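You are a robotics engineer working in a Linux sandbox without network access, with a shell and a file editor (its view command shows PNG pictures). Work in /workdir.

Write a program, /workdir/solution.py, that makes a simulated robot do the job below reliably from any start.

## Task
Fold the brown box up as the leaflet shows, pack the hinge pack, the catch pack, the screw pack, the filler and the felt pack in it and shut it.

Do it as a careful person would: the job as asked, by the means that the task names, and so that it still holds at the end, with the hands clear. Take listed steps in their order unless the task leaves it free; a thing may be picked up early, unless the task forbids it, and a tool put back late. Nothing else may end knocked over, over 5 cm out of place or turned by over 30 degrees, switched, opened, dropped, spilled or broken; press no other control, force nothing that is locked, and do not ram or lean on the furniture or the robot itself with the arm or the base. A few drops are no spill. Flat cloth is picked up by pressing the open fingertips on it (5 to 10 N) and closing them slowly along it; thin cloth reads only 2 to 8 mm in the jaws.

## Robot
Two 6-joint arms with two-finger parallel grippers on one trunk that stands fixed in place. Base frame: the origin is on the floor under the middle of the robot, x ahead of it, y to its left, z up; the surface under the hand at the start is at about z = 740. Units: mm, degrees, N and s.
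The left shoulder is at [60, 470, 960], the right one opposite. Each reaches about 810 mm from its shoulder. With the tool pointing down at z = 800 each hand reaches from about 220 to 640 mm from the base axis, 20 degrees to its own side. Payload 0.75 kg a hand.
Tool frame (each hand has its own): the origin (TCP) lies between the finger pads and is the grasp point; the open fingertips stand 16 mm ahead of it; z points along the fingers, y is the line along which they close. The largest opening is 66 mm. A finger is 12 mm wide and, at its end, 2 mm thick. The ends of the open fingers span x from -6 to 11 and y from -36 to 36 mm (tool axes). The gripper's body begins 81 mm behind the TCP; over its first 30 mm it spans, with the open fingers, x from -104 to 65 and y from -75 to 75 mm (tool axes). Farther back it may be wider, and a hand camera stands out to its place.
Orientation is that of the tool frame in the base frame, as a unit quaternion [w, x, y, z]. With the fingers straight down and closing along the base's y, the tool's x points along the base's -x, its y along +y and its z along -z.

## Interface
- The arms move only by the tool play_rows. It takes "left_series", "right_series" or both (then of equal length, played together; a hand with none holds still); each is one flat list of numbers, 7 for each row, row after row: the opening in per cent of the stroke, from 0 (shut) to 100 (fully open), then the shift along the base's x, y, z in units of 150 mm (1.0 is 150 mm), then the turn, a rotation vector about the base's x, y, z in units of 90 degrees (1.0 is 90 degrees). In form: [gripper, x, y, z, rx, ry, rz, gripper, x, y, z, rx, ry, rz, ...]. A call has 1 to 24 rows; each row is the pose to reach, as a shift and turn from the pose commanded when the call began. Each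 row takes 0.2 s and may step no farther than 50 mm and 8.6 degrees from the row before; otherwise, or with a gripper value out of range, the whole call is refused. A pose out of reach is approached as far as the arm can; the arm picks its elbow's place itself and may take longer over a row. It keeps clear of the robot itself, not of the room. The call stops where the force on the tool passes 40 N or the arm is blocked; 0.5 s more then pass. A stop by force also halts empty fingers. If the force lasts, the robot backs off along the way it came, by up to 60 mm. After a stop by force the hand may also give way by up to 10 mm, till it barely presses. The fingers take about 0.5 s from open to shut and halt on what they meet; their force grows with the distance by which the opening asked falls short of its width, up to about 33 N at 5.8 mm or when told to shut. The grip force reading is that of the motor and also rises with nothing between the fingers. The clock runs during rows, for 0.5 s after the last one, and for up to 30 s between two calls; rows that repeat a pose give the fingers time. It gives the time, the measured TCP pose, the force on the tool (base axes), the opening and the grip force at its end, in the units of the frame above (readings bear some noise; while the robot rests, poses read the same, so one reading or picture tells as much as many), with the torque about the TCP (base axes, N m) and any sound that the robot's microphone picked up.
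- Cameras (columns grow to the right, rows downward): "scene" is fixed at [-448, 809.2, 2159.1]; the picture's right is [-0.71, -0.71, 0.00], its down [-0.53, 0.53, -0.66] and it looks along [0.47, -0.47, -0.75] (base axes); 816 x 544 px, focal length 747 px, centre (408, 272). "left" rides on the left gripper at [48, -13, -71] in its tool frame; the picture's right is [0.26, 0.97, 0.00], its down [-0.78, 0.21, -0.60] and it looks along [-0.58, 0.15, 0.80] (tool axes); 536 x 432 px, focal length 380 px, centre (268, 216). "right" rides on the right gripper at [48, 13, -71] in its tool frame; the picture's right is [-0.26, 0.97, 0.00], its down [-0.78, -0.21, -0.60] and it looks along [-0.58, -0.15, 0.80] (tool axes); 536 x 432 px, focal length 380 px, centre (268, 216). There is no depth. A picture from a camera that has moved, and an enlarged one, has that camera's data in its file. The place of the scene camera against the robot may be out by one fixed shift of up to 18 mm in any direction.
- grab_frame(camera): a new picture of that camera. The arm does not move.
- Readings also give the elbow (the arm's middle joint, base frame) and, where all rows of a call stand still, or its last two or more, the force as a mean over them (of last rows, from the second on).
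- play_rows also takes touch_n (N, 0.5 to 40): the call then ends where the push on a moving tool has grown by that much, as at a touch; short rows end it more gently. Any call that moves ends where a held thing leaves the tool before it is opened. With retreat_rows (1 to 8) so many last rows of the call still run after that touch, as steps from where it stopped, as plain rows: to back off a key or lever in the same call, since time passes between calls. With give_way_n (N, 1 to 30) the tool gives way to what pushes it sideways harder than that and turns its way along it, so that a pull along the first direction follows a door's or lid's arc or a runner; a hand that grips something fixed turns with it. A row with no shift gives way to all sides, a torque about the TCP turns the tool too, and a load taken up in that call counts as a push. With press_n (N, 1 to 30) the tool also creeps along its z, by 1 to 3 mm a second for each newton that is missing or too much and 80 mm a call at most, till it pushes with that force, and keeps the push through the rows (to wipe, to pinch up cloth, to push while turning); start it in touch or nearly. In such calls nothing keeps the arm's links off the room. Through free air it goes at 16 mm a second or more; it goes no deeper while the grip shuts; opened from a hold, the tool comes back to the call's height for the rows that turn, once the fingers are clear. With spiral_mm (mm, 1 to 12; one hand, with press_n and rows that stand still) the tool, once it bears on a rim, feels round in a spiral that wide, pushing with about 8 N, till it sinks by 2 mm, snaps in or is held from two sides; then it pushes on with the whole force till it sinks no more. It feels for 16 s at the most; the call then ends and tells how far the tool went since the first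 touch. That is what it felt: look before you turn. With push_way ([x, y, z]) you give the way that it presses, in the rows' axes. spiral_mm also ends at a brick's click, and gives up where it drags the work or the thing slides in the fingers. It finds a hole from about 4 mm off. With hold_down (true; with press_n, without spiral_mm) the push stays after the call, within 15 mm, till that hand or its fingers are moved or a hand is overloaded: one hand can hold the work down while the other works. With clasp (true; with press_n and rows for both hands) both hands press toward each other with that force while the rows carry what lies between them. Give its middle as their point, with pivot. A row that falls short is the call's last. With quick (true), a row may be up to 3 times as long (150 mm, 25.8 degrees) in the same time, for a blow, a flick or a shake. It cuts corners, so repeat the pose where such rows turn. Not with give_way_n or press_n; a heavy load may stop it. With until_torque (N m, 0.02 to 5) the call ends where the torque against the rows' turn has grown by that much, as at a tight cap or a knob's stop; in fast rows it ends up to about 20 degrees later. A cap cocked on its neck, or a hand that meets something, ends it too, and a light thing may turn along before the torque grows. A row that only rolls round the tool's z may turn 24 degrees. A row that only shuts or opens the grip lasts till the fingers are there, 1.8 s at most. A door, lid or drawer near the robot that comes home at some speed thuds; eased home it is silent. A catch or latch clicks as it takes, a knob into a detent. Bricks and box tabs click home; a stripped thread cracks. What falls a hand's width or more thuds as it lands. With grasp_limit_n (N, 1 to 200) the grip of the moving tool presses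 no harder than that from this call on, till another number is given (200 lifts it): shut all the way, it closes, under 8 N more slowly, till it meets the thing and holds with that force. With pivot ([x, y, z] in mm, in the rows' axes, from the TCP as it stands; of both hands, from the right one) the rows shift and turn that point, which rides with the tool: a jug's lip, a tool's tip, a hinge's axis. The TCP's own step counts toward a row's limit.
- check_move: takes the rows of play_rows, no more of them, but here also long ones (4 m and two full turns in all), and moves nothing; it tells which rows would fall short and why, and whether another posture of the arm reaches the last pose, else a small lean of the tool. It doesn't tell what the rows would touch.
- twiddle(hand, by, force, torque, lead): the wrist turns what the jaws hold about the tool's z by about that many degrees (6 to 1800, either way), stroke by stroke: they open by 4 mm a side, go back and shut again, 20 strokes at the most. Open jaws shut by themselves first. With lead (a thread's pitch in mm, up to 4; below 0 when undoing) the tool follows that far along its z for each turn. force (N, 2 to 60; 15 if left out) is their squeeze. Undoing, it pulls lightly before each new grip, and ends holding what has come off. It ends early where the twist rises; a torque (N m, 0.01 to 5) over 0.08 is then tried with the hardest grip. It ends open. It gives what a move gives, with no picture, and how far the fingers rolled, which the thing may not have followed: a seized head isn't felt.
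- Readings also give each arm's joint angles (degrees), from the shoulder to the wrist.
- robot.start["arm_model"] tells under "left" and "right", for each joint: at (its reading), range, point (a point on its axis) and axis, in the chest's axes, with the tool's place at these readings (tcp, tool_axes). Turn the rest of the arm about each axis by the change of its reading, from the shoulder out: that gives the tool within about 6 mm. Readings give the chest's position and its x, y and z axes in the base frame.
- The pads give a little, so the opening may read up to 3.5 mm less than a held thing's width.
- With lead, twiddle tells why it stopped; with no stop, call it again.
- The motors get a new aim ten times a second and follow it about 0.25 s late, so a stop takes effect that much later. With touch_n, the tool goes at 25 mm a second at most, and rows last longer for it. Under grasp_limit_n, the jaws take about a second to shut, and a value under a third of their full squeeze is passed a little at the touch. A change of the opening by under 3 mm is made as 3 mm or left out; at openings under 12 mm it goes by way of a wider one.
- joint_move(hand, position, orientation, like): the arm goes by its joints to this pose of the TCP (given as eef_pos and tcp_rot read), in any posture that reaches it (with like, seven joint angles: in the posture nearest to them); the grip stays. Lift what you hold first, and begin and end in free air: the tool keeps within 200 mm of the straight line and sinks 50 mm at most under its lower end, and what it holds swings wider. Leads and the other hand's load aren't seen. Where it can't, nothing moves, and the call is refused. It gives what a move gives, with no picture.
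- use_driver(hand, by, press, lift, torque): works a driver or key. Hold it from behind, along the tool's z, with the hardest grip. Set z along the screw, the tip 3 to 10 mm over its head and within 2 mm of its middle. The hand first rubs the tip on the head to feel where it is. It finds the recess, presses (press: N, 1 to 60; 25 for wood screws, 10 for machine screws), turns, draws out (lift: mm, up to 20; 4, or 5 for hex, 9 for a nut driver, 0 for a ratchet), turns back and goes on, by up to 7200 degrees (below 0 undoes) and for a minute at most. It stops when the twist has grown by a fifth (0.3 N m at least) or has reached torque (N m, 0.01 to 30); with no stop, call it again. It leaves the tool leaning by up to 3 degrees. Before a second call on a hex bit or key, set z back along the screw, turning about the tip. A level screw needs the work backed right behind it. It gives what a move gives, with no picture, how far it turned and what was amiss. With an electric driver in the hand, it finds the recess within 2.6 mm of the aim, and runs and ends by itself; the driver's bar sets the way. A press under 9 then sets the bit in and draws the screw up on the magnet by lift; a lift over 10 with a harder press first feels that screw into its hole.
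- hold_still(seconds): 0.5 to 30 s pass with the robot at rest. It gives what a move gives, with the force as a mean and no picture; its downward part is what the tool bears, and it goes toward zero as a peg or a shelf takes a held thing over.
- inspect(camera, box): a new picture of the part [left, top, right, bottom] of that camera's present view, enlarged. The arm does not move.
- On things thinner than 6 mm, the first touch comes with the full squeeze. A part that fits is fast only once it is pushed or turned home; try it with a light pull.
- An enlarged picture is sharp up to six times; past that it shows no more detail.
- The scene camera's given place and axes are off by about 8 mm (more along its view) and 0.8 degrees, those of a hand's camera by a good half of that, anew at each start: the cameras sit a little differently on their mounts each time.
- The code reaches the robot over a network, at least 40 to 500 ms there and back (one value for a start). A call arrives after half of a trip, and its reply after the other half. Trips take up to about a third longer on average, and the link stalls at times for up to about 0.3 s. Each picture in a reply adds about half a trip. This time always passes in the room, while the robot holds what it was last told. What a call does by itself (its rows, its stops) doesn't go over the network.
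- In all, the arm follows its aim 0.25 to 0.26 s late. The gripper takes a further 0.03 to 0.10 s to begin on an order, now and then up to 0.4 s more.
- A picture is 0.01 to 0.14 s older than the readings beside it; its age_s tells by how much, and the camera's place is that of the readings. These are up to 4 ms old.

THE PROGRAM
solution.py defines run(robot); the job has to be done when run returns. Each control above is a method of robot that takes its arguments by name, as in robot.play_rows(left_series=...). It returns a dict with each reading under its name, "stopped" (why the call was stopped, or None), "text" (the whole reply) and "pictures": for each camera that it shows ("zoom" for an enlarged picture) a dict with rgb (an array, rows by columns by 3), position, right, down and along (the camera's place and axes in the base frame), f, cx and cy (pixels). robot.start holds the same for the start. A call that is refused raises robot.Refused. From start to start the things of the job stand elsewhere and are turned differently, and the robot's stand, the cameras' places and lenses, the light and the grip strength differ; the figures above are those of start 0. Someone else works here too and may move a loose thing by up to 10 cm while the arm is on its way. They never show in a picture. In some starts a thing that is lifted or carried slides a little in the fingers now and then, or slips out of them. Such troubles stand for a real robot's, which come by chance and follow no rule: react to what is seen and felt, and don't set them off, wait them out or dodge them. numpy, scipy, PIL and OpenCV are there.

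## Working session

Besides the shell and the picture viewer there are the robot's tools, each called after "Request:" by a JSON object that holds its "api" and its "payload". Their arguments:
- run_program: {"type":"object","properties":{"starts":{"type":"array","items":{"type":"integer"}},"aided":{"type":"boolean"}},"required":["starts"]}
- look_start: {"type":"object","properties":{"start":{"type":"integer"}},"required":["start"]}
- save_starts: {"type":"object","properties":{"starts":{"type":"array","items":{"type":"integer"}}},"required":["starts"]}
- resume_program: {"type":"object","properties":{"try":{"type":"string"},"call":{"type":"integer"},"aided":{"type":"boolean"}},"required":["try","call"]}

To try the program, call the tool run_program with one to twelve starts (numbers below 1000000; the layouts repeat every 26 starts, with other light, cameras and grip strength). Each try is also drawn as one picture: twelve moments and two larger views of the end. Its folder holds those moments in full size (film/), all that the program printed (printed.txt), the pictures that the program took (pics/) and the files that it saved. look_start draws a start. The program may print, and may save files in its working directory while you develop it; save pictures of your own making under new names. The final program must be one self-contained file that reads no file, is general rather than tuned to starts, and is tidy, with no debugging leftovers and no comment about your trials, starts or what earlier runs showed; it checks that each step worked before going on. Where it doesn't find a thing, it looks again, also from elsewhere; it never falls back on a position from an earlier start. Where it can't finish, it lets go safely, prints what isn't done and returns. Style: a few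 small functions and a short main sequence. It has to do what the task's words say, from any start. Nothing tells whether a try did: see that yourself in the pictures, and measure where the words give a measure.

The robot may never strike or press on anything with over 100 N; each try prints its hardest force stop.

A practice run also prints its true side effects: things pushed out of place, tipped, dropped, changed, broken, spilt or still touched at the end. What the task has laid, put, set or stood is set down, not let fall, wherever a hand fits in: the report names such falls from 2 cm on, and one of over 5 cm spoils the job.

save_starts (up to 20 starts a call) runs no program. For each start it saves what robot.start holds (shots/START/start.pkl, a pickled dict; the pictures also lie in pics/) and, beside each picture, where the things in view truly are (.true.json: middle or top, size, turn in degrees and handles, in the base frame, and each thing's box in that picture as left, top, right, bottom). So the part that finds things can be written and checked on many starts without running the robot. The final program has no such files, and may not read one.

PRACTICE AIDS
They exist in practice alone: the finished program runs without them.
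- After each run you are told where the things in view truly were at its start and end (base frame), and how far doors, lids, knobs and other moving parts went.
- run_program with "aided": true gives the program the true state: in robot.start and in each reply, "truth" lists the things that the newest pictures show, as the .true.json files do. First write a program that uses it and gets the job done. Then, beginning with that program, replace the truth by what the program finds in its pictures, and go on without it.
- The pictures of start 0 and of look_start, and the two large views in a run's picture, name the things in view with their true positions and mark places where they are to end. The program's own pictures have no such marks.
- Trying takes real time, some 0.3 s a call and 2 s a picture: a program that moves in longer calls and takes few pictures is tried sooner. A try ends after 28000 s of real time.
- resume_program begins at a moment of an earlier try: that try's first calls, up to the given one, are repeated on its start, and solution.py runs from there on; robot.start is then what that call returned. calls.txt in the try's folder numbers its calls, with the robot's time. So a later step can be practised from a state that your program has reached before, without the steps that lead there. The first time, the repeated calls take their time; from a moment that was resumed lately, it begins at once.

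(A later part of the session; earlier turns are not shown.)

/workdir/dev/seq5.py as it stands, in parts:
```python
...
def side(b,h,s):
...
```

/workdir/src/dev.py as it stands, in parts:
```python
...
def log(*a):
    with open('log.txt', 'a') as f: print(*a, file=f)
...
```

Request:
{"api": "run_program", "payload": {"starts": [0,1,2,4,7,9,12,14], "aided": true}}

```text
start 0: the program ran to its end; ended at 1701 s after 853 calls; force stops 2, the hardest at 40 N; side effects: none; picture: runs/051_start0/film.png
truly, at the start (base frame, mm): brown box middle [432.0, -39.0, 741.0], turned 22.0 degrees; hinge pack middle [407.0, 461.0, 750.0], turned 33.0 degrees; brown box inside top [432.0, -38.0, 743.0], turned 22.0 degrees; catch pack middle [476.0, -358.0, 750.0], turned 123.0 degrees; screw pack middle [516.0, 342.0, 750.0], turned 31.0 degrees; filler middle [407.0, -471.0, 750.0], turned -64.0 degrees; felt pack middle [344.0, -310.0, 749.0], turned 24.0 degrees; brown box left front ear middle [360.0, -205.0, 741.0], turned to -0.0 degrees (shut 90.0, open 0.0); brown box inner wall middle [501.0, -214.0, 741.0], turned to -0.0 degrees (shut 90.0, open 0.0); brown box wall top middle [491.0, -186.0, 741.0], turned to -0.0 degrees (shut 90.0, open 0.0); brown box front wall middle [480.0, -159.0, 741.0], turned to -0.0 degrees (shut 90.0, open 0.0); brown box back wall middle [385.0, 80.0, 741.0], turned to -0.0 degrees (shut 90.0, open 0.0); brown box lid middle [340.0, 194.0, 741.0], turned to -0.0 degrees (shut 90.0, open 0.0); brown box left side middle [313.0, -86.0, 741.0], turned to 0.0 degrees (shut 90.0, open 0.0); brown box left back ear middle [266.0, 32.0, 741.0], turned to 0.0 degrees (shut 90.0, open 0.0); brown box left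 lid wing middle [229.0, 154.0, 741.0], turned to 0.0 degrees (shut 90.0, open 0.0)
truly, at the end (base frame, mm): brown box middle [397.0, -150.0, 741.0], turned 0.0 degrees; hinge pack middle [407.0, 442.0, 750.0], turned 34.0 degrees; brown box inside top [397.0, -148.0, 743.0], turned 0.0 degrees; catch pack middle [476.0, -358.0, 750.0], turned 123.0 degrees; screw pack middle [500.0, 475.0, 750.0], turned -81.0 degrees; filler middle [407.0, -471.0, 750.0], turned -64.0 degrees; felt pack middle [365.0, -380.0, 749.0], turned 80.0 degrees; brown box wall top middle [397.0, -248.0, 795.0], turned to 84.3 degrees (shut 90.0, open 0.0); brown box front wall middle [397.0, -252.0, 768.0], turned to 89.5 degrees (shut 90.0, open 0.0); brown box inner wall middle [397.0, -245.0, 769.0], turned to 94.9 degrees (shut 90.0, open 0.0); brown box left front ear middle [325.0, -249.0, 768.0], turned to 89.6 degrees (shut 90.0, open 0.0); brown box right front ear middle [470.0, -248.0, 768.0], turned to 89.6 degrees (shut 90.0, open 0.0); brown box lid flap middle [394.0, 220.0, 742.0], turned to 2.3 degrees (shut 90.0, open 0.0); brown box left side middle [295.0, -151.0, 768.0], turned to 89.7 degrees (shut 90.0, open 0.0); brown box right side middle [498.0, -149.0, 768.0], turned to 89.8 degrees (shut 90.0, open 0.0); brown box right lid wing middle [488.0, 106.0, 762.0], turned to 99.5 degrees (shut 90.0, open 0.0)
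truly, parts that move: brown box left front ear turns from 90 (shut) to 0 (open) degrees: -0 at the start, -45.8 to 145.8 on the way, 89.6 at the end; brown box inner wall turns from 90 (shut) to 0 (open) degrees: -0 at the start, -0.9 to 110.2 on the way, 94.9 at the end; brown box wall top turns from 90 (shut) to 0 (open) degrees: -0 at the start, -1.3 to 98.2 on the way, 84.3 at the end; brown box front wall turns from 90 (shut) to 0 (open) degrees: -0 at the start, -0 to 90.5 on the way, 89.5 at the end; brown box back wall turns from 90 (shut) to 0 (open) degrees: -0 at the start, -0.6 to 85.9 on the way, 0.2 at the end; brown box lid turns from 90 (shut) to 0 (open) degrees: -0 at the start, -2.3 to 6.7 on the way, -0.3 at the end; brown box left side turns from 90 (shut) to 0 (open) degrees: 0 at the start, 0 to 151.1 on the way, 89.7 at the end; brown box left back ear turns from 90 (shut) to 0 (open) degrees: 0 at the start, -45.8 to 148.2 on the way, 87 at the end
While trying to roll the front wall: stopped in row 5 (right hand): the held thing left the tool; the commanded pose is now the measured one
While trying to roll the front wall: stopped in row 8 (right hand): the held thing left the tool; the commanded pose is now the measured one
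While trying to fold the ('wing', -1): stopped in row 2 (right hand): the force on the tool passed its limit at 40 N (the readings are from after the stop); the commanded pose is now the measured one
While trying to fold the flap: stopped in row 9 (left hand): the force on the tool passed its limit at 40 N (the readings are from after the stop); the commanded pose is now the measured one
Stopped: could not fold the flap. Not done: fold lid, fill, close

start 1: the program ran to its end; ended at 1524 s after 822 calls; force stops 1, the hardest at 40 N; side effects: none; picture: runs/051_start1/film.png
truly, at the start (base frame, mm): brown box middle [407.0, 13.0, 741.0], turned 170.0 degrees; hinge pack middle [354.0, 287.0, 750.0], turned 129.0 degrees; brown box inside top [407.0, 12.0, 743.0], turned 170.0 degrees; catch pack middle [364.0, -473.0, 750.0], turned -135.0 degrees; screw pack middle [477.0, 304.0, 750.0], turned -156.0 degrees; filler middle [455.0, -459.0, 750.0], turned 169.0 degrees; felt pack middle [325.0, -393.0, 749.0], turned 177.0 degrees; brown box lid middle [361.0, -234.0, 741.0], turned to 0.0 degrees (shut 90.0, open 0.0); brown box right side middle [281.0, 37.0, 741.0], turned to 0.0 degrees (shut 90.0, open 0.0); brown box right lid wing middle [245.0, -216.0, 741.0], turned to 0.0 degrees (shut 90.0, open 0.0); brown box right front ear middle [304.0, 162.0, 741.0], turned to -0.0 degrees (shut 90.0, open 0.0); brown box back wall middle [384.0, -113.0, 741.0], turned to -0.0 degrees (shut 90.0, open 0.0); brown box lid flap middle [340.0, -350.0, 741.0], turned to 0.0 degrees (shut 90.0, open 0.0); brown box left lid wing middle [477.0, -259.0, 741.0], turned to 0.0 degrees (shut 90.0, open 0.0); brown box right back ear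 middle [258.0, -89.0, 741.0], turned to 0.0 degrees (shut 90.0, open 0.0); brown box front wall middle [430.0, 139.0, 741.0], turned to -0.0 degrees (shut 90.0, open 0.0)
truly, at the end (base frame, mm): brown box middle [386.0, -9.0, 741.0], turned 180.0 degrees; screw pack middle [335.0, 36.0, 753.0], turned 179.0 degrees; brown box wall top middle [386.0, 90.0, 795.0], turned to 87.2 degrees (shut 90.0, open 0.0); brown box back wall middle [385.0, -112.0, 768.0], turned to 87.8 degrees (shut 90.0, open 0.0); brown box front wall middle [386.0, 93.0, 768.0], turned to 89.5 degrees (shut 90.0, open 0.0); brown box inner wall middle [386.0, 86.0, 769.0], turned to 93.3 degrees (shut 90.0, open 0.0); brown box right back ear middle [313.0, -107.0, 768.0], turned to 89.6 degrees (shut 90.0, open 0.0); brown box lid flap middle [386.0, 82.0, 766.0], turned to 84.4 degrees (shut 90.0, open 0.0); brown box right front ear middle [314.0, 90.0, 768.0], turned to 89.6 degrees (shut 90.0, open 0.0); brown box lid middle [386.0, -16.0, 792.0], turned to 94.0 degrees (shut 90.0, open 0.0); brown box left lid wing middle [480.0, -13.0, 771.0], turned to 98.2 degrees (shut 90.0, open 0.0); brown box right lid wing middle [291.0, -13.0, 771.0], turned to 97.3 degrees (shut 90.0, open 0.0); brown box left side middle [487.0, -9.0, 768.0], turned to 89.8 degrees (shut 90.0, open 0.0); brown box right side middle [284.0, -9.0, 768.0], turned to 89.6 degrees (shut 90.0, open 0.0)
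truly, parts that move: brown box lid turns from 90 (shut) to 0 (open) degrees: 0 at the start, -2.4 to 94 on the way, 94 at the end; brown box right side turns from 90 (shut) to 0 (open) degrees: 0 at the start, 0 to 149 on the way, 89.6 at the end; brown box right lid wing turns from 90 (shut) to 0 (open) degrees: 0 at the start, 0 to 164.2 on the way, 97.3 at the end; brown box right front ear turns from 90 (shut) to 0 (open) degrees: -0 at the start, -37.2 to 150.5 on the way, 89.6 at the end; brown box back wall turns from 90 (shut) to 0 (open) degrees: -0 at the start, -0.7 to 90.5 on the way, 87.8 at the end; brown box lid flap turns from 90 (shut) to 0 (open) degrees: 0 at the start, -9.3 to 105.1 on the way, 84.4 at the end; brown box left lid wing turns from 90 (shut) to 0 (open) degrees: 0 at the start, 0 to 165.4 on the way, 98.2 at the end; brown box right back ear turns from 90 (shut) to 0 (open) degrees: 0 at the start, -37.1 to 140.4 on the way, 89.6 at the end
While trying to move the hinge pack aside: the hinge pack is not between the fingers
While trying to roll the front wall: stopped in row 8 (left hand): the held thing left the tool; the commanded pose is now the measured one
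While trying to roll the front wall: stopped in row 14 (right hand): the force on the tool passed its limit at 40 N (the readings are from after the stop); the commanded pose is now the measured one

start 2: the program ran to its end; ended at 965 s after 499 calls; force stops 0; side effects: none; picture: runs/051_start2/film.png
truly, at the start (base frame, mm): brown box middle [468.0, 38.0, 741.0], turned 156.0 degrees; hinge pack middle [289.0, 433.0, 750.0], turned 8.0 degrees; catch pack middle [321.0, -406.0, 750.0], turned 109.0 degrees; screw pack middle [565.0, 418.0, 750.0], turned -169.0 degrees; filler middle [578.0, -290.0, 750.0], turned -135.0 degrees; felt pack middle [665.0, -335.0, 749.0], turned -153.0 degrees; brown box right front ear middle [404.0, 207.0, 741.0], turned to -0.0 degrees (shut 90.0, open 0.0); brown box right side middle [351.0, 91.0, 741.0], turned to 0.0 degrees (shut 90.0, open 0.0); brown box front wall middle [521.0, 155.0, 741.0], turned to -0.0 degrees (shut 90.0, open 0.0); brown box lid middle [364.0, -191.0, 741.0], turned to 0.0 degrees (shut 90.0, open 0.0); brown box wall top middle [533.0, 182.0, 741.0], turned to -0.0 degrees (shut 90.0, open 0.0); brown box inner wall middle [545.0, 209.0, 741.0], turned to 0.0 degrees (shut 90.0, open 0.0); brown box left lid wing middle [470.0, -243.0, 741.0], turned to 0.0 degrees (shut 90.0, open 0.0); brown box lid flap middle [315.0, -299.0, 741.0], turned to 0.0 degrees (shut 90.0, open 0.0); brown box back wall middle [415.0, -79.0, 741.0], turned to -0.0 degrees (shut 90.0, open 0.0); brown box right lid wing middle [255.0, -145.0, 741.0], turned to 0.0 degrees (shut 90.0, open 0.0)
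truly, at the end (base frame, mm): brown box middle [410.0, 6.0, 741.0], turned -178.0 degrees; hinge pack middle [289.0, 433.0, 750.0], turned 8.0 degrees; brown box inside top [410.0, 5.0, 743.0], turned -178.0 degrees; catch pack middle [456.0, -476.0, 750.0], turned 81.0 degrees; screw pack middle [565.0, 418.0, 750.0], turned -169.0 degrees; filler middle [359.0, -477.0, 750.0], turned -55.0 degrees; felt pack middle [550.0, -479.0, 749.0], turned -100.0 degrees; brown box inner wall middle [404.0, 186.0, 778.0], turned to -0.7 degrees (shut 90.0, open 0.0); brown box lid flap middle [421.0, -363.0, 742.0], turned to 0.2 degrees (shut 90.0, open 0.0); brown box lid middle [418.0, -245.0, 742.0], turned to -0.1 degrees (shut 90.0, open 0.0); brown box right lid wing middle [300.0, -252.0, 742.0], turned to 0.2 degrees (shut 90.0, open 0.0); brown box wall top middle [405.0, 159.0, 766.0], turned to -1.1 degrees (shut 90.0, open 0.0); brown box left lid wing middle [536.0, -245.0, 742.0], turned to 0.4 degrees (shut 90.0, open 0.0); brown box front wall middle [406.0, 132.0, 753.0], turned to 25.7 degrees (shut 90.0, open 0.0); brown box right back ear middle [340.0, -97.0, 769.0], turned to 84.1 degrees (shut 90.0, open 0.0); brown box back wall middle [414.0, -122.0, 742.0], turned to 0.1 degrees (shut 90.0, open 0.0)
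truly, parts that move: brown box right front ear turns from 90 (shut) to 0 (open) degrees: -0 at the start, -38.7 to 147.3 on the way, 87.2 at the end; brown box right side turns from 90 (shut) to 0 (open) degrees: 0 at the start, 0 to 149.3 on the way, 88.5 at the end; brown box front wall turns from 90 (shut) to 0 (open) degrees: -0 at the start, -0 to 74.4 on the way, 25.7 at the end; brown box lid turns from 90 (shut) to 0 (open) degrees: 0 at the start, -0.2 to 0.1 on the way, -0.1 at the end; brown box wall top turns from 90 (shut) to 0 (open) degrees: -0 at the start, -1.1 to 9.3 on the way, -1.1 at the end; brown box inner wall turns from 90 (shut) to 0 (open) degrees: 0 at the start, -0.7 to 8.3 on the way, -0.7 at the end; brown box left lid wing turns from 90 (shut) to 0 (open) degrees: 0 at the start, 0 to 0.5 on the way, 0.4 at the end; brown box lid flap turns from 90 (shut) to 0 (open) degrees: 0 at the start, 0 to 0.4 on the way, 0.2 at the end
While trying to move the catch pack aside: stopped in row 1 (right hand): the held thing left the tool; the commanded pose is now the measured one
While trying to roll the front wall: stopped in row 6 (left hand): the held thing left the tool; the commanded pose is now the measured one
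While trying to roll the front wall: stopped in row 7 (left hand): the held thing left the tool; the commanded pose is now the measured one
While trying to roll the front wall: stopped in row 8 (left hand): the held thing left the tool; the commanded pose is now the measured one
While trying to roll the front wall: stopped in row 8 (left hand): the held thing left the tool; the commanded pose is now the measured one
Stopped: could not roll the front wall. Not done: fold tray, fold lid, fill, close

start 4: the program ran to its end; ended at 1432 s after 735 calls; force stops 0; side effects: none; picture: runs/051_start4/film.png
truly, at the start (base frame, mm): brown box middle [494.0, 23.0, 741.0], turned 178.0 degrees; hinge pack middle [683.0, 285.0, 750.0], turned -14.0 degrees; brown box inside top [494.0, 21.0, 743.0], turned 178.0 degrees; catch pack middle [459.0, -490.0, 750.0], turned -93.0 degrees; screw pack middle [434.0, 388.0, 750.0], turned 15.0 degrees; filler middle [365.0, -443.0, 750.0], turned 84.0 degrees; felt pack middle [325.0, -356.0, 749.0], turned 35.0 degrees; brown box lid middle [485.0, -228.0, 741.0], turned to 0.0 degrees (shut 90.0, open 0.0); brown box right lid wing middle [366.0, -227.0, 741.0], turned to 0.0 degrees (shut 90.0, open 0.0); brown box lid flap middle [480.0, -347.0, 741.0], turned to 0.0 degrees (shut 90.0, open 0.0); brown box right side middle [366.0, 28.0, 741.0], turned to 0.0 degrees (shut 90.0, open 0.0); brown box right front ear middle [371.0, 155.0, 741.0], turned to -0.0 degrees (shut 90.0, open 0.0); brown box back wall middle [489.0, -105.0, 741.0], turned to -0.0 degrees (shut 90.0, open 0.0); brown box right back ear middle [361.0, -100.0, 741.0], turned to 0.0 degrees (shut 90.0, open 0.0); brown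 box left lid wing middle [602.0, -236.0, 741.0], turned to 0.0 degrees (shut 90.0, open 0.0); brown box front wall middle [499.0, 151.0, 741.0], turned to -0.0 degrees (shut 90.0, open 0.0)
truly, at the end (base frame, mm): brown box wall top middle [389.0, 95.0, 795.0], turned to 89.5 degrees (shut 90.0, open 0.0); brown box back wall middle [393.0, -106.0, 768.0], turned to 87.8 degrees (shut 90.0, open 0.0); brown box front wall middle [389.0, 99.0, 768.0], turned to 89.5 degrees (shut 90.0, open 0.0); brown box inner wall middle [389.0, 92.0, 768.0], turned to 90.5 degrees (shut 90.0, open 0.0); brown box lid flap middle [389.0, 87.0, 766.0], turned to 84.8 degrees (shut 90.0, open 0.0); brown box right front ear middle [317.0, 94.0, 768.0], turned to 89.6 degrees (shut 90.0, open 0.0); brown box lid middle [391.0, -10.0, 791.0], turned to 94.0 degrees (shut 90.0, open 0.0); brown box left lid wing middle [485.0, -6.0, 771.0], turned to 99.3 degrees (shut 90.0, open 0.0); brown box right lid wing middle [296.0, -9.0, 770.0], turned to 96.8 degrees (shut 90.0, open 0.0); brown box left side middle [493.0, -1.0, 768.0], turned to 89.6 degrees (shut 90.0, open 0.0); brown box right side middle [289.0, -5.0, 768.0], turned to 89.6 degrees (shut 90.0, open 0.0)
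truly, parts that move: brown box lid turns from 90 (shut) to 0 (open) degrees: 0 at the start, -2.3 to 94.1 on the way, 94 at the end; brown box right lid wing turns from 90 (shut) to 0 (open) degrees: 0 at the start, 0 to 162.6 on the way, 96.8 at the end; brown box lid flap turns from 90 (shut) to 0 (open) degrees: 0 at the start, -8.7 to 109.7 on the way, 84.8 at the end; brown box right side turns from 90 (shut) to 0 (open) degrees: 0 at the start, 0 to 147.4 on the way, 89.6 at the end; brown box right front ear turns from 90 (shut) to 0 (open) degrees: -0 at the start, -30.3 to 148.5 on the way, 89.6 at the end; brown box back wall turns from 90 (shut) to 0 (open) degrees: -0 at the start, -0.2 to 90.5 on the way, 87.8 at the end; brown box right back ear turns from 90 (shut) to 0 (open) degrees: 0 at the start, -30.3 to 139.9 on the way, 89.5 at the end; brown box left lid wing turns from 90 (shut) to 0 (open) degrees: 0 at the start, 0 to 167 on the way, 99.3 at the end
While trying to pack the filler: the filler is not between the fingers

start 7: the program ran to its end; ended at 1458 s after 702 calls; force stops 0; side effects: none; picture: runs/051_start7/film.png
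truly, at the start (base frame, mm): brown box middle [386.0, 116.0, 741.0], turned 174.0 degrees; hinge pack middle [409.0, 421.0, 750.0], turned 177.0 degrees; brown box inside top [386.0, 114.0, 743.0], turned 174.0 degrees; catch pack middle [625.0, -321.0, 750.0], turned 171.0 degrees; screw pack middle [538.0, 436.0, 750.0], turned 33.0 degrees; filler middle [660.0, -407.0, 750.0], turned 132.0 degrees; felt pack middle [304.0, -437.0, 749.0], turned -122.0 degrees; brown box right side middle [258.0, 128.0, 741.0], turned to 0.0 degrees (shut 90.0, open 0.0); brown box lid middle [362.0, -134.0, 741.0], turned to 0.0 degrees (shut 90.0, open 0.0); brown box right lid wing middle [244.0, -126.0, 741.0], turned to 0.0 degrees (shut 90.0, open 0.0); brown box back wall middle [373.0, -12.0, 741.0], turned to -0.0 degrees (shut 90.0, open 0.0); brown box front wall middle [398.0, 243.0, 741.0], turned to -0.0 degrees (shut 90.0, open 0.0); brown box right front ear middle [271.0, 255.0, 741.0], turned to -0.0 degrees (shut 90.0, open 0.0); brown box right back ear middle [246.0, 1.0, 741.0], turned to 0.0 degrees (shut 90.0, open 0.0); brown box wall top middle [401.0, 273.0, 741.0], turned to -0.0 degrees (shut 90.0, open 0.0); brown box left lid wing middle [479.0, -149.0, 741.0], turned to 0.0 degrees (shut 90.0, open 0.0)
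truly, at the end (base frame, mm): brown box middle [394.0, -1.0, 741.0], turned -180.0 degrees; brown box wall top middle [393.0, 98.0, 795.0], turned to 86.4 degrees (shut 90.0, open 0.0); brown box front wall middle [393.0, 101.0, 768.0], turned to 89.5 degrees (shut 90.0, open 0.0); brown box inner wall middle [393.0, 94.0, 769.0], turned to 92.9 degrees (shut 90.0, open 0.0); brown box back wall middle [394.0, -103.0, 768.0], turned to 87.8 degrees (shut 90.0, open 0.0); brown box right front ear middle [321.0, 97.0, 768.0], turned to 89.6 degrees (shut 90.0, open 0.0); brown box right back ear middle [322.0, -100.0, 768.0], turned to 89.5 degrees (shut 90.0, open 0.0); brown box lid middle [394.0, -8.0, 791.0], turned to 94.2 degrees (shut 90.0, open 0.0); brown box left lid wing middle [487.0, -4.0, 770.0], turned to 99.5 degrees (shut 90.0, open 0.0); brown box left side middle [495.0, 0.0, 768.0], turned to 89.9 degrees (shut 90.0, open 0.0); brown box right side middle [292.0, -1.0, 768.0], turned to 89.6 degrees (shut 90.0, open 0.0); brown box right lid wing middle [299.0, -5.0, 770.0], turned to 95.9 degrees (shut 90.0, open 0.0); leaflet middle [736.0, 142.0, 873.0], turned -80.0 degrees
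truly, parts that move: brown box right side turns from 90 (shut) to 0 (open) degrees: 0 at the start, 0 to 149.6 on the way, 89.6 at the end; brown box lid turns from 90 (shut) to 0 (open) degrees: 0 at the start, -2.5 to 94.2 on the way, 94.2 at the end; brown box right lid wing turns from 90 (shut) to 0 (open) degrees: 0 at the start, 0 to 161.6 on the way, 95.9 at the end; brown box back wall turns from 90 (shut) to 0 (open) degrees: -0 at the start, -0.4 to 90.5 on the way, 87.8 at the end; brown box front wall turns from 90 (shut) to 0 (open) degrees: -0 at the start, -0 to 90.5 on the way, 89.5 at the end; brown box right front ear turns from 90 (shut) to 0 (open) degrees: -0 at the start, -39.6 to 143.7 on the way, 89.6 at the end; brown box right back ear turns from 90 (shut) to 0 (open) degrees: 0 at the start, -39.6 to 139.3 on the way, 89.5 at the end; brown box wall top turns from 90 (shut) to 0 (open) degrees: -0 at the start, -0.1 to 98.2 on the way, 86.4 at the end
While trying to move the felt pack aside: the felt pack is not between the fingers

start 9: the program ran to its end; ended at 1072 s after 539 calls; force stops 2, the hardest at 44 N; side effects: none; picture: runs/051_start9/film.png
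truly, at the start (base frame, mm): brown box middle [398.0, 173.0, 741.0], turned -171.0 degrees; hinge pack middle [340.0, 488.0, 750.0], turned -141.0 degrees; brown box inside top [398.0, 171.0, 743.0], turned -171.0 degrees; catch pack middle [657.0, -233.0, 750.0], turned 179.0 degrees; screw pack middle [578.0, 439.0, 750.0], turned -103.0 degrees; filler middle [637.0, -309.0, 750.0], turned -81.0 degrees; felt pack middle [285.0, -221.0, 749.0], turned 53.0 degrees; brown box front wall middle [377.0, 300.0, 741.0], turned to -0.0 degrees (shut 90.0, open 0.0); brown box wall top middle [372.0, 329.0, 741.0], turned to -0.0 degrees (shut 90.0, open 0.0); brown box inner wall middle [367.0, 358.0, 741.0], turned to 0.0 degrees (shut 90.0, open 0.0); brown box left front ear middle [504.0, 320.0, 741.0], turned to -0.0 degrees (shut 90.0, open 0.0); brown box right lid wing middle [323.0, -98.0, 741.0], turned to 0.0 degrees (shut 90.0, open 0.0); brown box left side middle [525.0, 194.0, 741.0], turned to 0.0 degrees (shut 90.0, open 0.0); brown box lid middle [439.0, -75.0, 741.0], turned to 0.0 degrees (shut 90.0, open 0.0); brown box right front ear middle [251.0, 278.0, 741.0], turned to -0.0 degrees (shut 90.0, open 0.0); brown box right back ear middle [293.0, 26.0, 741.0], turned to 0.0 degrees (shut 90.0, open 0.0)
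truly, at the end (base frame, mm): brown box middle [413.0, -77.0, 742.0], turned 178.0 degrees; hinge pack middle [340.0, 488.0, 750.0], turned -141.0 degrees; brown box inside top [413.0, -79.0, 743.0], turned 178.0 degrees; catch pack middle [534.0, -485.0, 750.0], turned -99.0 degrees; screw pack middle [578.0, 439.0, 750.0], turned -103.0 degrees; filler middle [346.0, -492.0, 750.0], turned 1.0 degrees; felt pack middle [447.0, -499.0, 749.0], turned 89.0 degrees; brown box lid middle [405.0, -328.0, 741.0], turned to 0.1 degrees (shut 90.0, open 0.0); brown box right lid wing middle [287.0, -328.0, 742.0], turned to 0.3 degrees (shut 90.0, open 0.0); brown box right back ear middle [338.0, -175.0, 768.0], turned to 85.6 degrees (shut 90.0, open 0.0); brown box lid flap middle [402.0, -447.0, 742.0], turned to 0.1 degrees (shut 90.0, open 0.0); brown box left back ear middle [482.0, -181.0, 768.0], turned to 83.2 degrees (shut 90.0, open 0.0); brown box back wall middle [409.0, -205.0, 742.0], turned to -0.1 degrees (shut 90.0, open 0.0); brown box left lid wing middle [523.0, -335.0, 742.0], turned to 0.2 degrees (shut 90.0, open 0.0); brown box inner wall middle [417.0, 64.0, 781.0], turned to 54.5 degrees (shut 90.0, open 0.0); brown box wall top middle [417.0, 77.0, 757.0], turned to 56.2 degrees (shut 90.0, open 0.0)
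truly, parts that move: brown box front wall turns from 90 (shut) to 0 (open) degrees: -0 at the start, -0 to 90.5 on the way, 13 at the end; brown box wall top turns from 90 (shut) to 0 (open) degrees: -0 at the start, -0.3 to 98.1 on the way, 56.2 at the end; brown box inner wall turns from 90 (shut) to 0 (open) degrees: 0 at the start, -0.4 to 98.3 on the way, 54.5 at the end; brown box left front ear turns from 90 (shut) to 0 (open) degrees: -0 at the start, -56.1 to 145.8 on the way, 85.5 at the end; brown box right lid wing turns from 90 (shut) to 0 (open) degrees: 0 at the start, 0 to 0.4 on the way, 0.3 at the end; brown box left side turns from 90 (shut) to 0 (open) degrees: 0 at the start, 0 to 154.1 on the way, 90.3 at the end; brown box lid turns from 90 (shut) to 0 (open) degrees: 0 at the start, -0.4 to 0.1 on the way, 0.1 at the end; brown box right front ear turns from 90 (shut) to 0 (open) degrees: -0 at the start, -55.7 to 143 on the way, 84.2 at the end
While trying to fold the ('side', 1): stopped in row 4 (left hand): the force on the tool passed its limit at 40 N (the readings are from after the stop); the commanded pose is now the measured one
While trying to roll the front wall: the rolled wall is not between the fingers
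While trying to roll the front wall: stopped in row 4 (left hand): the force on the tool passed its limit at 44 N (the readings are from after the stop); the commanded pose is now the measured one
While trying to move the box: the front wall is not between the fingers
While trying to move the box: the front wall is not between the fingers
While trying to move the box: the front wall is not between the fingers
While trying to move the box: the front wall is not between the fingers
Stopped: the box is not to be made out. Not done: fold tray, fold lid, fill, close

start 12: the program ran to its end; ended at 1525 s after 722 calls; force stops 0; side effects: none; picture: runs/051_start12/film.png
truly, at the start (base frame, mm): brown box middle [363.0, -31.0, 741.0], turned 175.0 degrees; hinge pack middle [290.0, 309.0, 750.0], turned 56.0 degrees; brown box inside top [363.0, -33.0, 743.0], turned 175.0 degrees; catch pack middle [458.0, -492.0, 750.0], turned 64.0 degrees; screw pack middle [575.0, 332.0, 750.0], turned -131.0 degrees; filler middle [549.0, -555.0, 750.0], turned -7.0 degrees; felt pack middle [540.0, -446.0, 749.0], turned -6.0 degrees; brown box front wall middle [375.0, 96.0, 741.0], turned to -0.0 degrees (shut 90.0, open 0.0); brown box wall top middle [378.0, 126.0, 741.0], turned to -0.0 degrees (shut 90.0, open 0.0); brown box right side middle [236.0, -19.0, 741.0], turned to 0.0 degrees (shut 90.0, open 0.0); brown box inner wall middle [380.0, 155.0, 741.0], turned to 0.0 degrees (shut 90.0, open 0.0); brown box right front ear middle [248.0, 108.0, 741.0], turned to -0.0 degrees (shut 90.0, open 0.0); brown box lid middle [340.0, -281.0, 741.0], turned to 0.0 degrees (shut 90.0, open 0.0); brown box left side middle [491.0, -43.0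, 741.0], turned to 0.0 degrees (shut 90.0, open 0.0); brown box back wall middle [351.0, -159.0, 741.0], turned to -0.0 degrees (shut 90.0, open 0.0); brown box left front ear middle [502.0, 84.0, 741.0], turned to -0.0 degrees (shut 90.0, open 0.0)
truly, at the end (base frame, mm): brown box middle [393.0, 0.0, 741.0], turned 179.0 degrees; screw pack middle [344.0, 47.0, 753.0], turned 179.0 degrees; brown box wall top middle [395.0, 99.0, 795.0], turned to 84.9 degrees (shut 90.0, open 0.0); brown box front wall middle [395.0, 102.0, 768.0], turned to 89.5 degrees (shut 90.0, open 0.0); brown box inner wall middle [395.0, 95.0, 769.0], turned to 94.3 degrees (shut 90.0, open 0.0); brown box back wall middle [391.0, -102.0, 768.0], turned to 89.1 degrees (shut 90.0, open 0.0); brown box lid flap middle [395.0, 91.0, 766.0], turned to 87.2 degrees (shut 90.0, open 0.0); brown box right back ear middle [319.0, -97.0, 768.0], turned to 89.6 degrees (shut 90.0, open 0.0); brown box lid middle [393.0, -5.0, 791.0], turned to 92.9 degrees (shut 90.0, open 0.0); brown box left lid wing middle [487.0, -4.0, 770.0], turned to 98.6 degrees (shut 90.0, open 0.0); brown box right lid wing middle [298.0, -1.0, 770.0], turned to 95.7 degrees (shut 90.0, open 0.0); brown box left side middle [495.0, -2.0, 768.0], turned to 89.5 degrees (shut 90.0, open 0.0); brown box right side middle [292.0, 2.0, 768.0], turned to 89.5 degrees (shut 90.0, open 0.0)
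truly, parts that move: brown box front wall turns from 90 (shut) to 0 (open) degrees: -0 at the start, -0 to 90.5 on the way, 89.5 at the end; brown box wall top turns from 90 (shut) to 0 (open) degrees: -0 at the start, -0 to 98.1 on the way, 84.9 at the end; brown box right side turns from 90 (shut) to 0 (open) degrees: 0 at the start, 0 to 146.8 on the way, 89.5 at the end; brown box inner wall turns from 90 (shut) to 0 (open) degrees: 0 at the start, 0 to 110.3 on the way, 94.3 at the end; brown box right front ear turns from 90 (shut) to 0 (open) degrees: -0 at the start, -27.9 to 146.1 on the way, 89.6 at the end; brown box lid turns from 90 (shut) to 0 (open) degrees: 0 at the start, -2.3 to 92.9 on the way, 92.9 at the end; brown box left side turns from 90 (shut) to 0 (open) degrees: 0 at the start, 0 to 158.9 on the way, 89.5 at the end; brown box back wall turns from 90 (shut) to 0 (open) degrees: -0 at the start, -0.2 to 90.5 on the way, 89.1 at the end

start 14: the program ran to its end; ended at 435 s after 240 calls; force stops 1, the hardest at 40 N; side effects: none; picture: runs/051_start14/film.png
truly, at the start (base frame, mm): brown box middle [422.0, 117.0, 741.0], turned 158.0 degrees; hinge pack middle [359.0, 513.0, 750.0], turned -87.0 degrees; brown box inside top [422.0, 116.0, 743.0], turned 158.0 degrees; catch pack middle [286.0, -439.0, 750.0], turned 72.0 degrees; screw pack middle [617.0, 378.0, 750.0], turned 10.0 degrees; filler middle [639.0, -210.0, 750.0], turned -22.0 degrees; felt pack middle [714.0, -359.0, 749.0], turned -150.0 degrees; wide door rail middle [383.0, -903.0, 755.0], turned -90.0 degrees; brown box right side middle [303.0, 164.0, 741.0], turned to 0.0 degrees (shut 90.0, open 0.0); brown box right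 front ear middle [350.0, 283.0, 741.0], turned to -0.0 degrees (shut 90.0, open 0.0); brown box front wall middle [469.0, 237.0, 741.0], turned to -0.0 degrees (shut 90.0, open 0.0); brown box wall top middle [480.0, 264.0, 741.0], turned to -0.0 degrees (shut 90.0, open 0.0); brown box inner wall middle [491.0, 292.0, 741.0], turned to 0.0 degrees (shut 90.0, open 0.0); narrow door rail middle [383.0, -978.0, 755.0], turned -90.0 degrees; brown box right back ear middle [256.0, 46.0, 741.0], turned to 0.0 degrees (shut 90.0, open 0.0); brown box back wall middle [375.0, -2.0, 741.0], turned to -0.0 degrees (shut 90.0, open 0.0)
truly, at the end (base frame, mm): brown box middle [415.0, -5.0, 742.0], turned 178.0 degrees; hinge pack middle [359.0, 513.0, 750.0], turned -87.0 degrees; brown box inside top [415.0, -6.0, 743.0], turned 178.0 degrees; catch pack middle [450.0, -480.0, 750.0], turned 80.0 degrees; screw pack middle [448.0, 383.0, 750.0], turned -80.0 degrees; filler middle [352.0, -481.0, 750.0], turned 58.0 degrees; felt pack middle [543.0, -481.0, 749.0], turned -101.0 degrees; brown box lid flap middle [402.0, -374.0, 742.0], turned to 0.4 degrees (shut 90.0, open 0.0); brown box lid middle [406.0, -256.0, 741.0], turned to 0.0 degrees (shut 90.0, open 0.0); brown box right lid wing middle [288.0, -256.0, 742.0], turned to 0.4 degrees (shut 90.0, open 0.0); brown box left lid wing middle [524.0, -263.0, 742.0], turned to 0.6 degrees (shut 90.0, open 0.0); brown box inner wall middle [421.0, 183.0, 742.0], turned to 0.0 degrees (shut 90.0, open 0.0); brown box wall top middle [420.0, 153.0, 742.0], turned to 0.0 degrees (shut 90.0, open 0.0); brown box back wall middle [410.0, -133.0, 742.0], turned to -0.0 degrees (shut 90.0, open 0.0); brown box front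 wall middle [419.0, 123.0, 741.0], turned to 0.0 degrees (shut 90.0, open 0.0); brown box right front ear middle [291.0, 127.0, 742.0], turned to 0.1 degrees (shut 90.0, open 0.0)
truly, parts that move: brown box right side turns from 90 (shut) to 0 (open) degrees: 0 at the start, 0 to 0.2 on the way, 0.2 at the end; brown box right front ear turns from 90 (shut) to 0 (open) degrees: -0 at the start, -0 to 0.1 on the way, 0.1 at the end; brown box front wall turns from 90 (shut) to 0 (open) degrees: -0 at the start, -0 to 0.3 on the way, 0 at the end; brown box wall top turns from 90 (shut) to 0 (open) degrees: -0 at the start, -0 to -0 on the way, 0 at the end; brown box inner wall turns from 90 (shut) to 0 (open) degrees: 0 at the start, 0 to 0 on the way, 0 at the end; brown box right back ear turns from 90 (shut) to 0 (open) degrees: 0 at the start, 0 to 0.2 on the way, 0.2 at the end; brown box back wall turns from 90 (shut) to 0 (open) degrees: -0 at the start, -0 to 0.1 on the way, -0 at the end; brown box left front ear turns from 90 (shut) to 0 (open) degrees: -0 at the start, -0 to 0.2 on the way, 0.2 at the end
While trying to move the box: stopped in row 11 (left hand): the force on the tool passed its limit at 40 N (the readings are from after the stop); the commanded pose is now the measured one
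Stopped: could not move the box. Not done: fold tray, fold lid, fill, close
```

View /workdir/runs/051_start12/film.png

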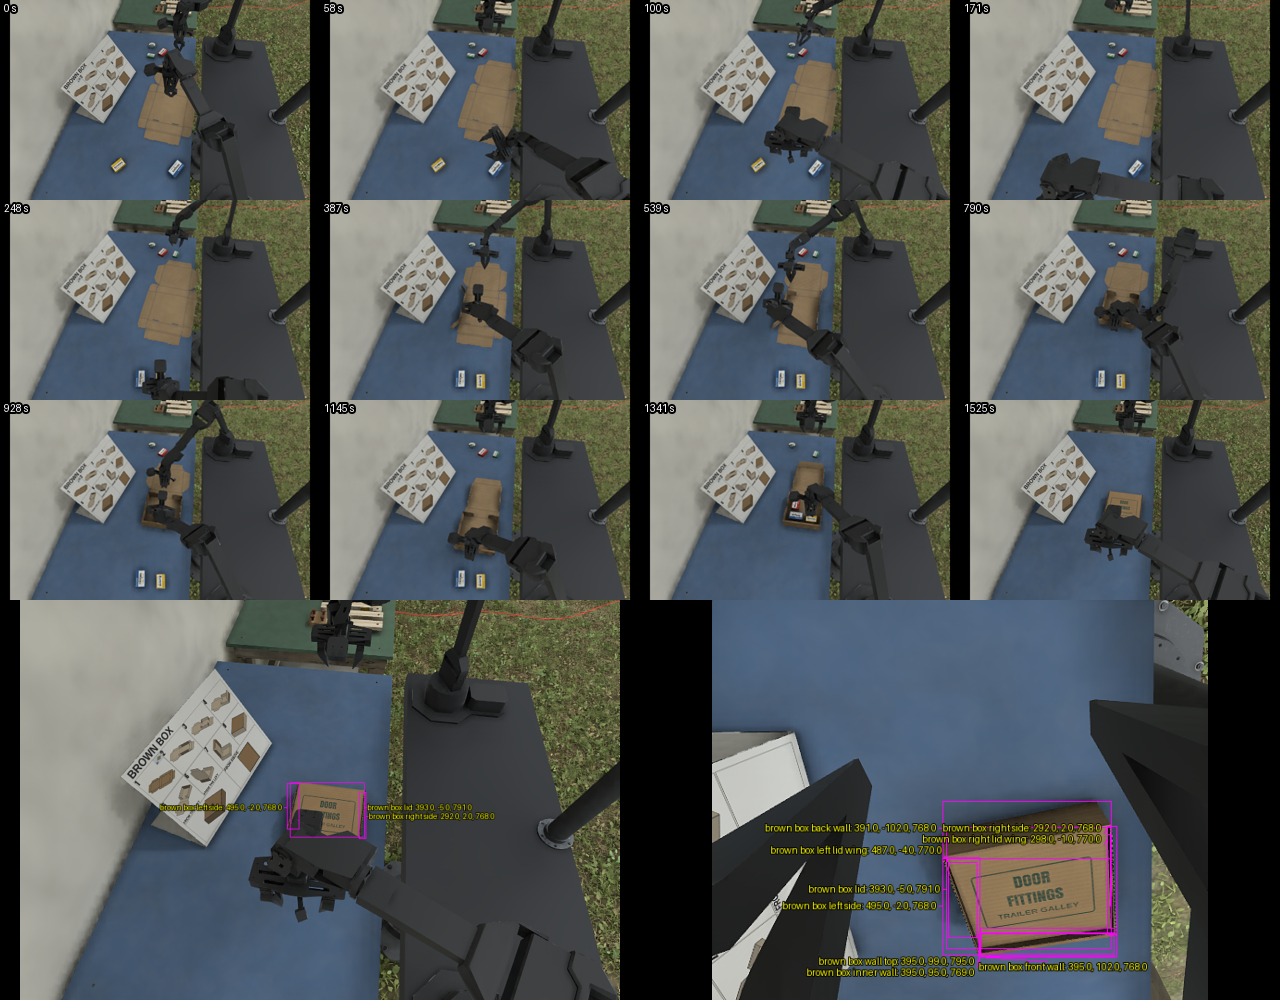

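```bash
cd /workdir
cat > src/lg.sh <<'E'
#!/bin/bash
# lg.sh run a b : log lines of calls a..b, without the ears and sides once they are done
awk -v a=$2 -v b=$3 '$1+0>0{n=$1+0} n>=a && n<=b' /workdir/runs/$1/log.txt | sed -E "s/ear[+-][+-]=(8[0-9]|9[0-3]) *//g; s/side[+-]=(8[6-9]|9[0-2]) *//g; s/\.0,/,/g; s/\.0\]/]/g; s/ +/ /g; s/\[ /[/g; s/ t0 / /" | cut -c1-${4:-160}
E
chmod +x src/lg.sh; grep -E "TROUBLE|STOPPED" runs/051_*/log.txt | cut -c6-150
```

```text
051_start0/log.txt:382 TROUBLE roll the front wall stopped in row 5 (right hand): the held thing left the tool; the commanded pose is now the mea
051_start0/log.txt:408 TROUBLE roll the front wall stopped in row 8 (right hand): the held thing left the tool; the commanded pose is now the mea
051_start0/log.txt:557 TROUBLE fold the ('wing', -1) stopped in row 2 (right hand): the force on the tool passed its limit at 40 N (the readings 
051_start0/log.txt:758 TROUBLE fold the flap stopped in row 9 (left hand): the force on the tool passed its limit at 40 N (the readings are from 
051_start0/log.txt:STOPPED could not fold the flap
051_start1/log.txt:90 TROUBLE move the hinge pack aside the hinge pack is not between the fingers
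051_start1/log.txt:357 TROUBLE roll the front wall stopped in row 8 (left hand): the held thing left the tool; the commanded pose is now the meas
051_start1/log.txt:404 TROUBLE roll the front wall stopped in row 14 (right hand): the force on the tool passed its limit at 40 N (the readings a
051_start14/log.txt:153 TROUBLE move the box stopped in row 11 (left hand): the force on the tool passed its limit at 40 N (the readings are from
051_start14/log.txt:STOPPED could not move the box
051_start2/log.txt:79 TROUBLE move the catch pack aside stopped in row 1 (right hand): the held thing left the tool; the commanded pose is now th
051_start2/log.txt:394 TROUBLE roll the front wall stopped in row 6 (left hand): the held thing left the tool; the commanded pose is now the meas
051_start2/log.txt:421 TROUBLE roll the front wall stopped in row 7 (left hand): the held thing left the tool; the commanded pose is now the meas
051_start2/log.txt:460 TROUBLE roll the front wall stopped in row 8 (left hand): the held thing left the tool; the commanded pose is now the meas
051_start2/log.txt:486 TROUBLE roll the front wall stopped in row 8 (left hand): the held thing left the tool; the commanded pose is now the meas
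051_start2/log.txt:STOPPED could not roll the front wall
051_start4/log.txt:630 TROUBLE pack the filler the filler is not between the fingers
051_start7/log.txt:76 TROUBLE move the felt pack aside the felt pack is not between the fingers
051_start9/log.txt:162 TROUBLE fold the ('side', 1) stopped in row 4 (left hand): the force on the tool passed its limit at 40 N (the readings ar
051_start9/log.txt:427 TROUBLE roll the front wall the rolled wall is not between the fingers
051_start9/log.txt:460 TROUBLE roll the front wall stopped in row 4 (left hand): the force on the tool passed its limit at 44 N (the readings are
051_start9/log.txt:473 TROUBLE move the box the front wall is not between the fingers
051_start9/log.txt:487 TROUBLE move the box the front wall is not between the fingers
051_start9/log.txt:502 TROUBLE move the box the front wall is not between the fingers
051_start9/log.txt:516 TROUBLE move the box the front wall is not between the fingers
051_start9/log.txt:STOPPED the box is not to be made out
```

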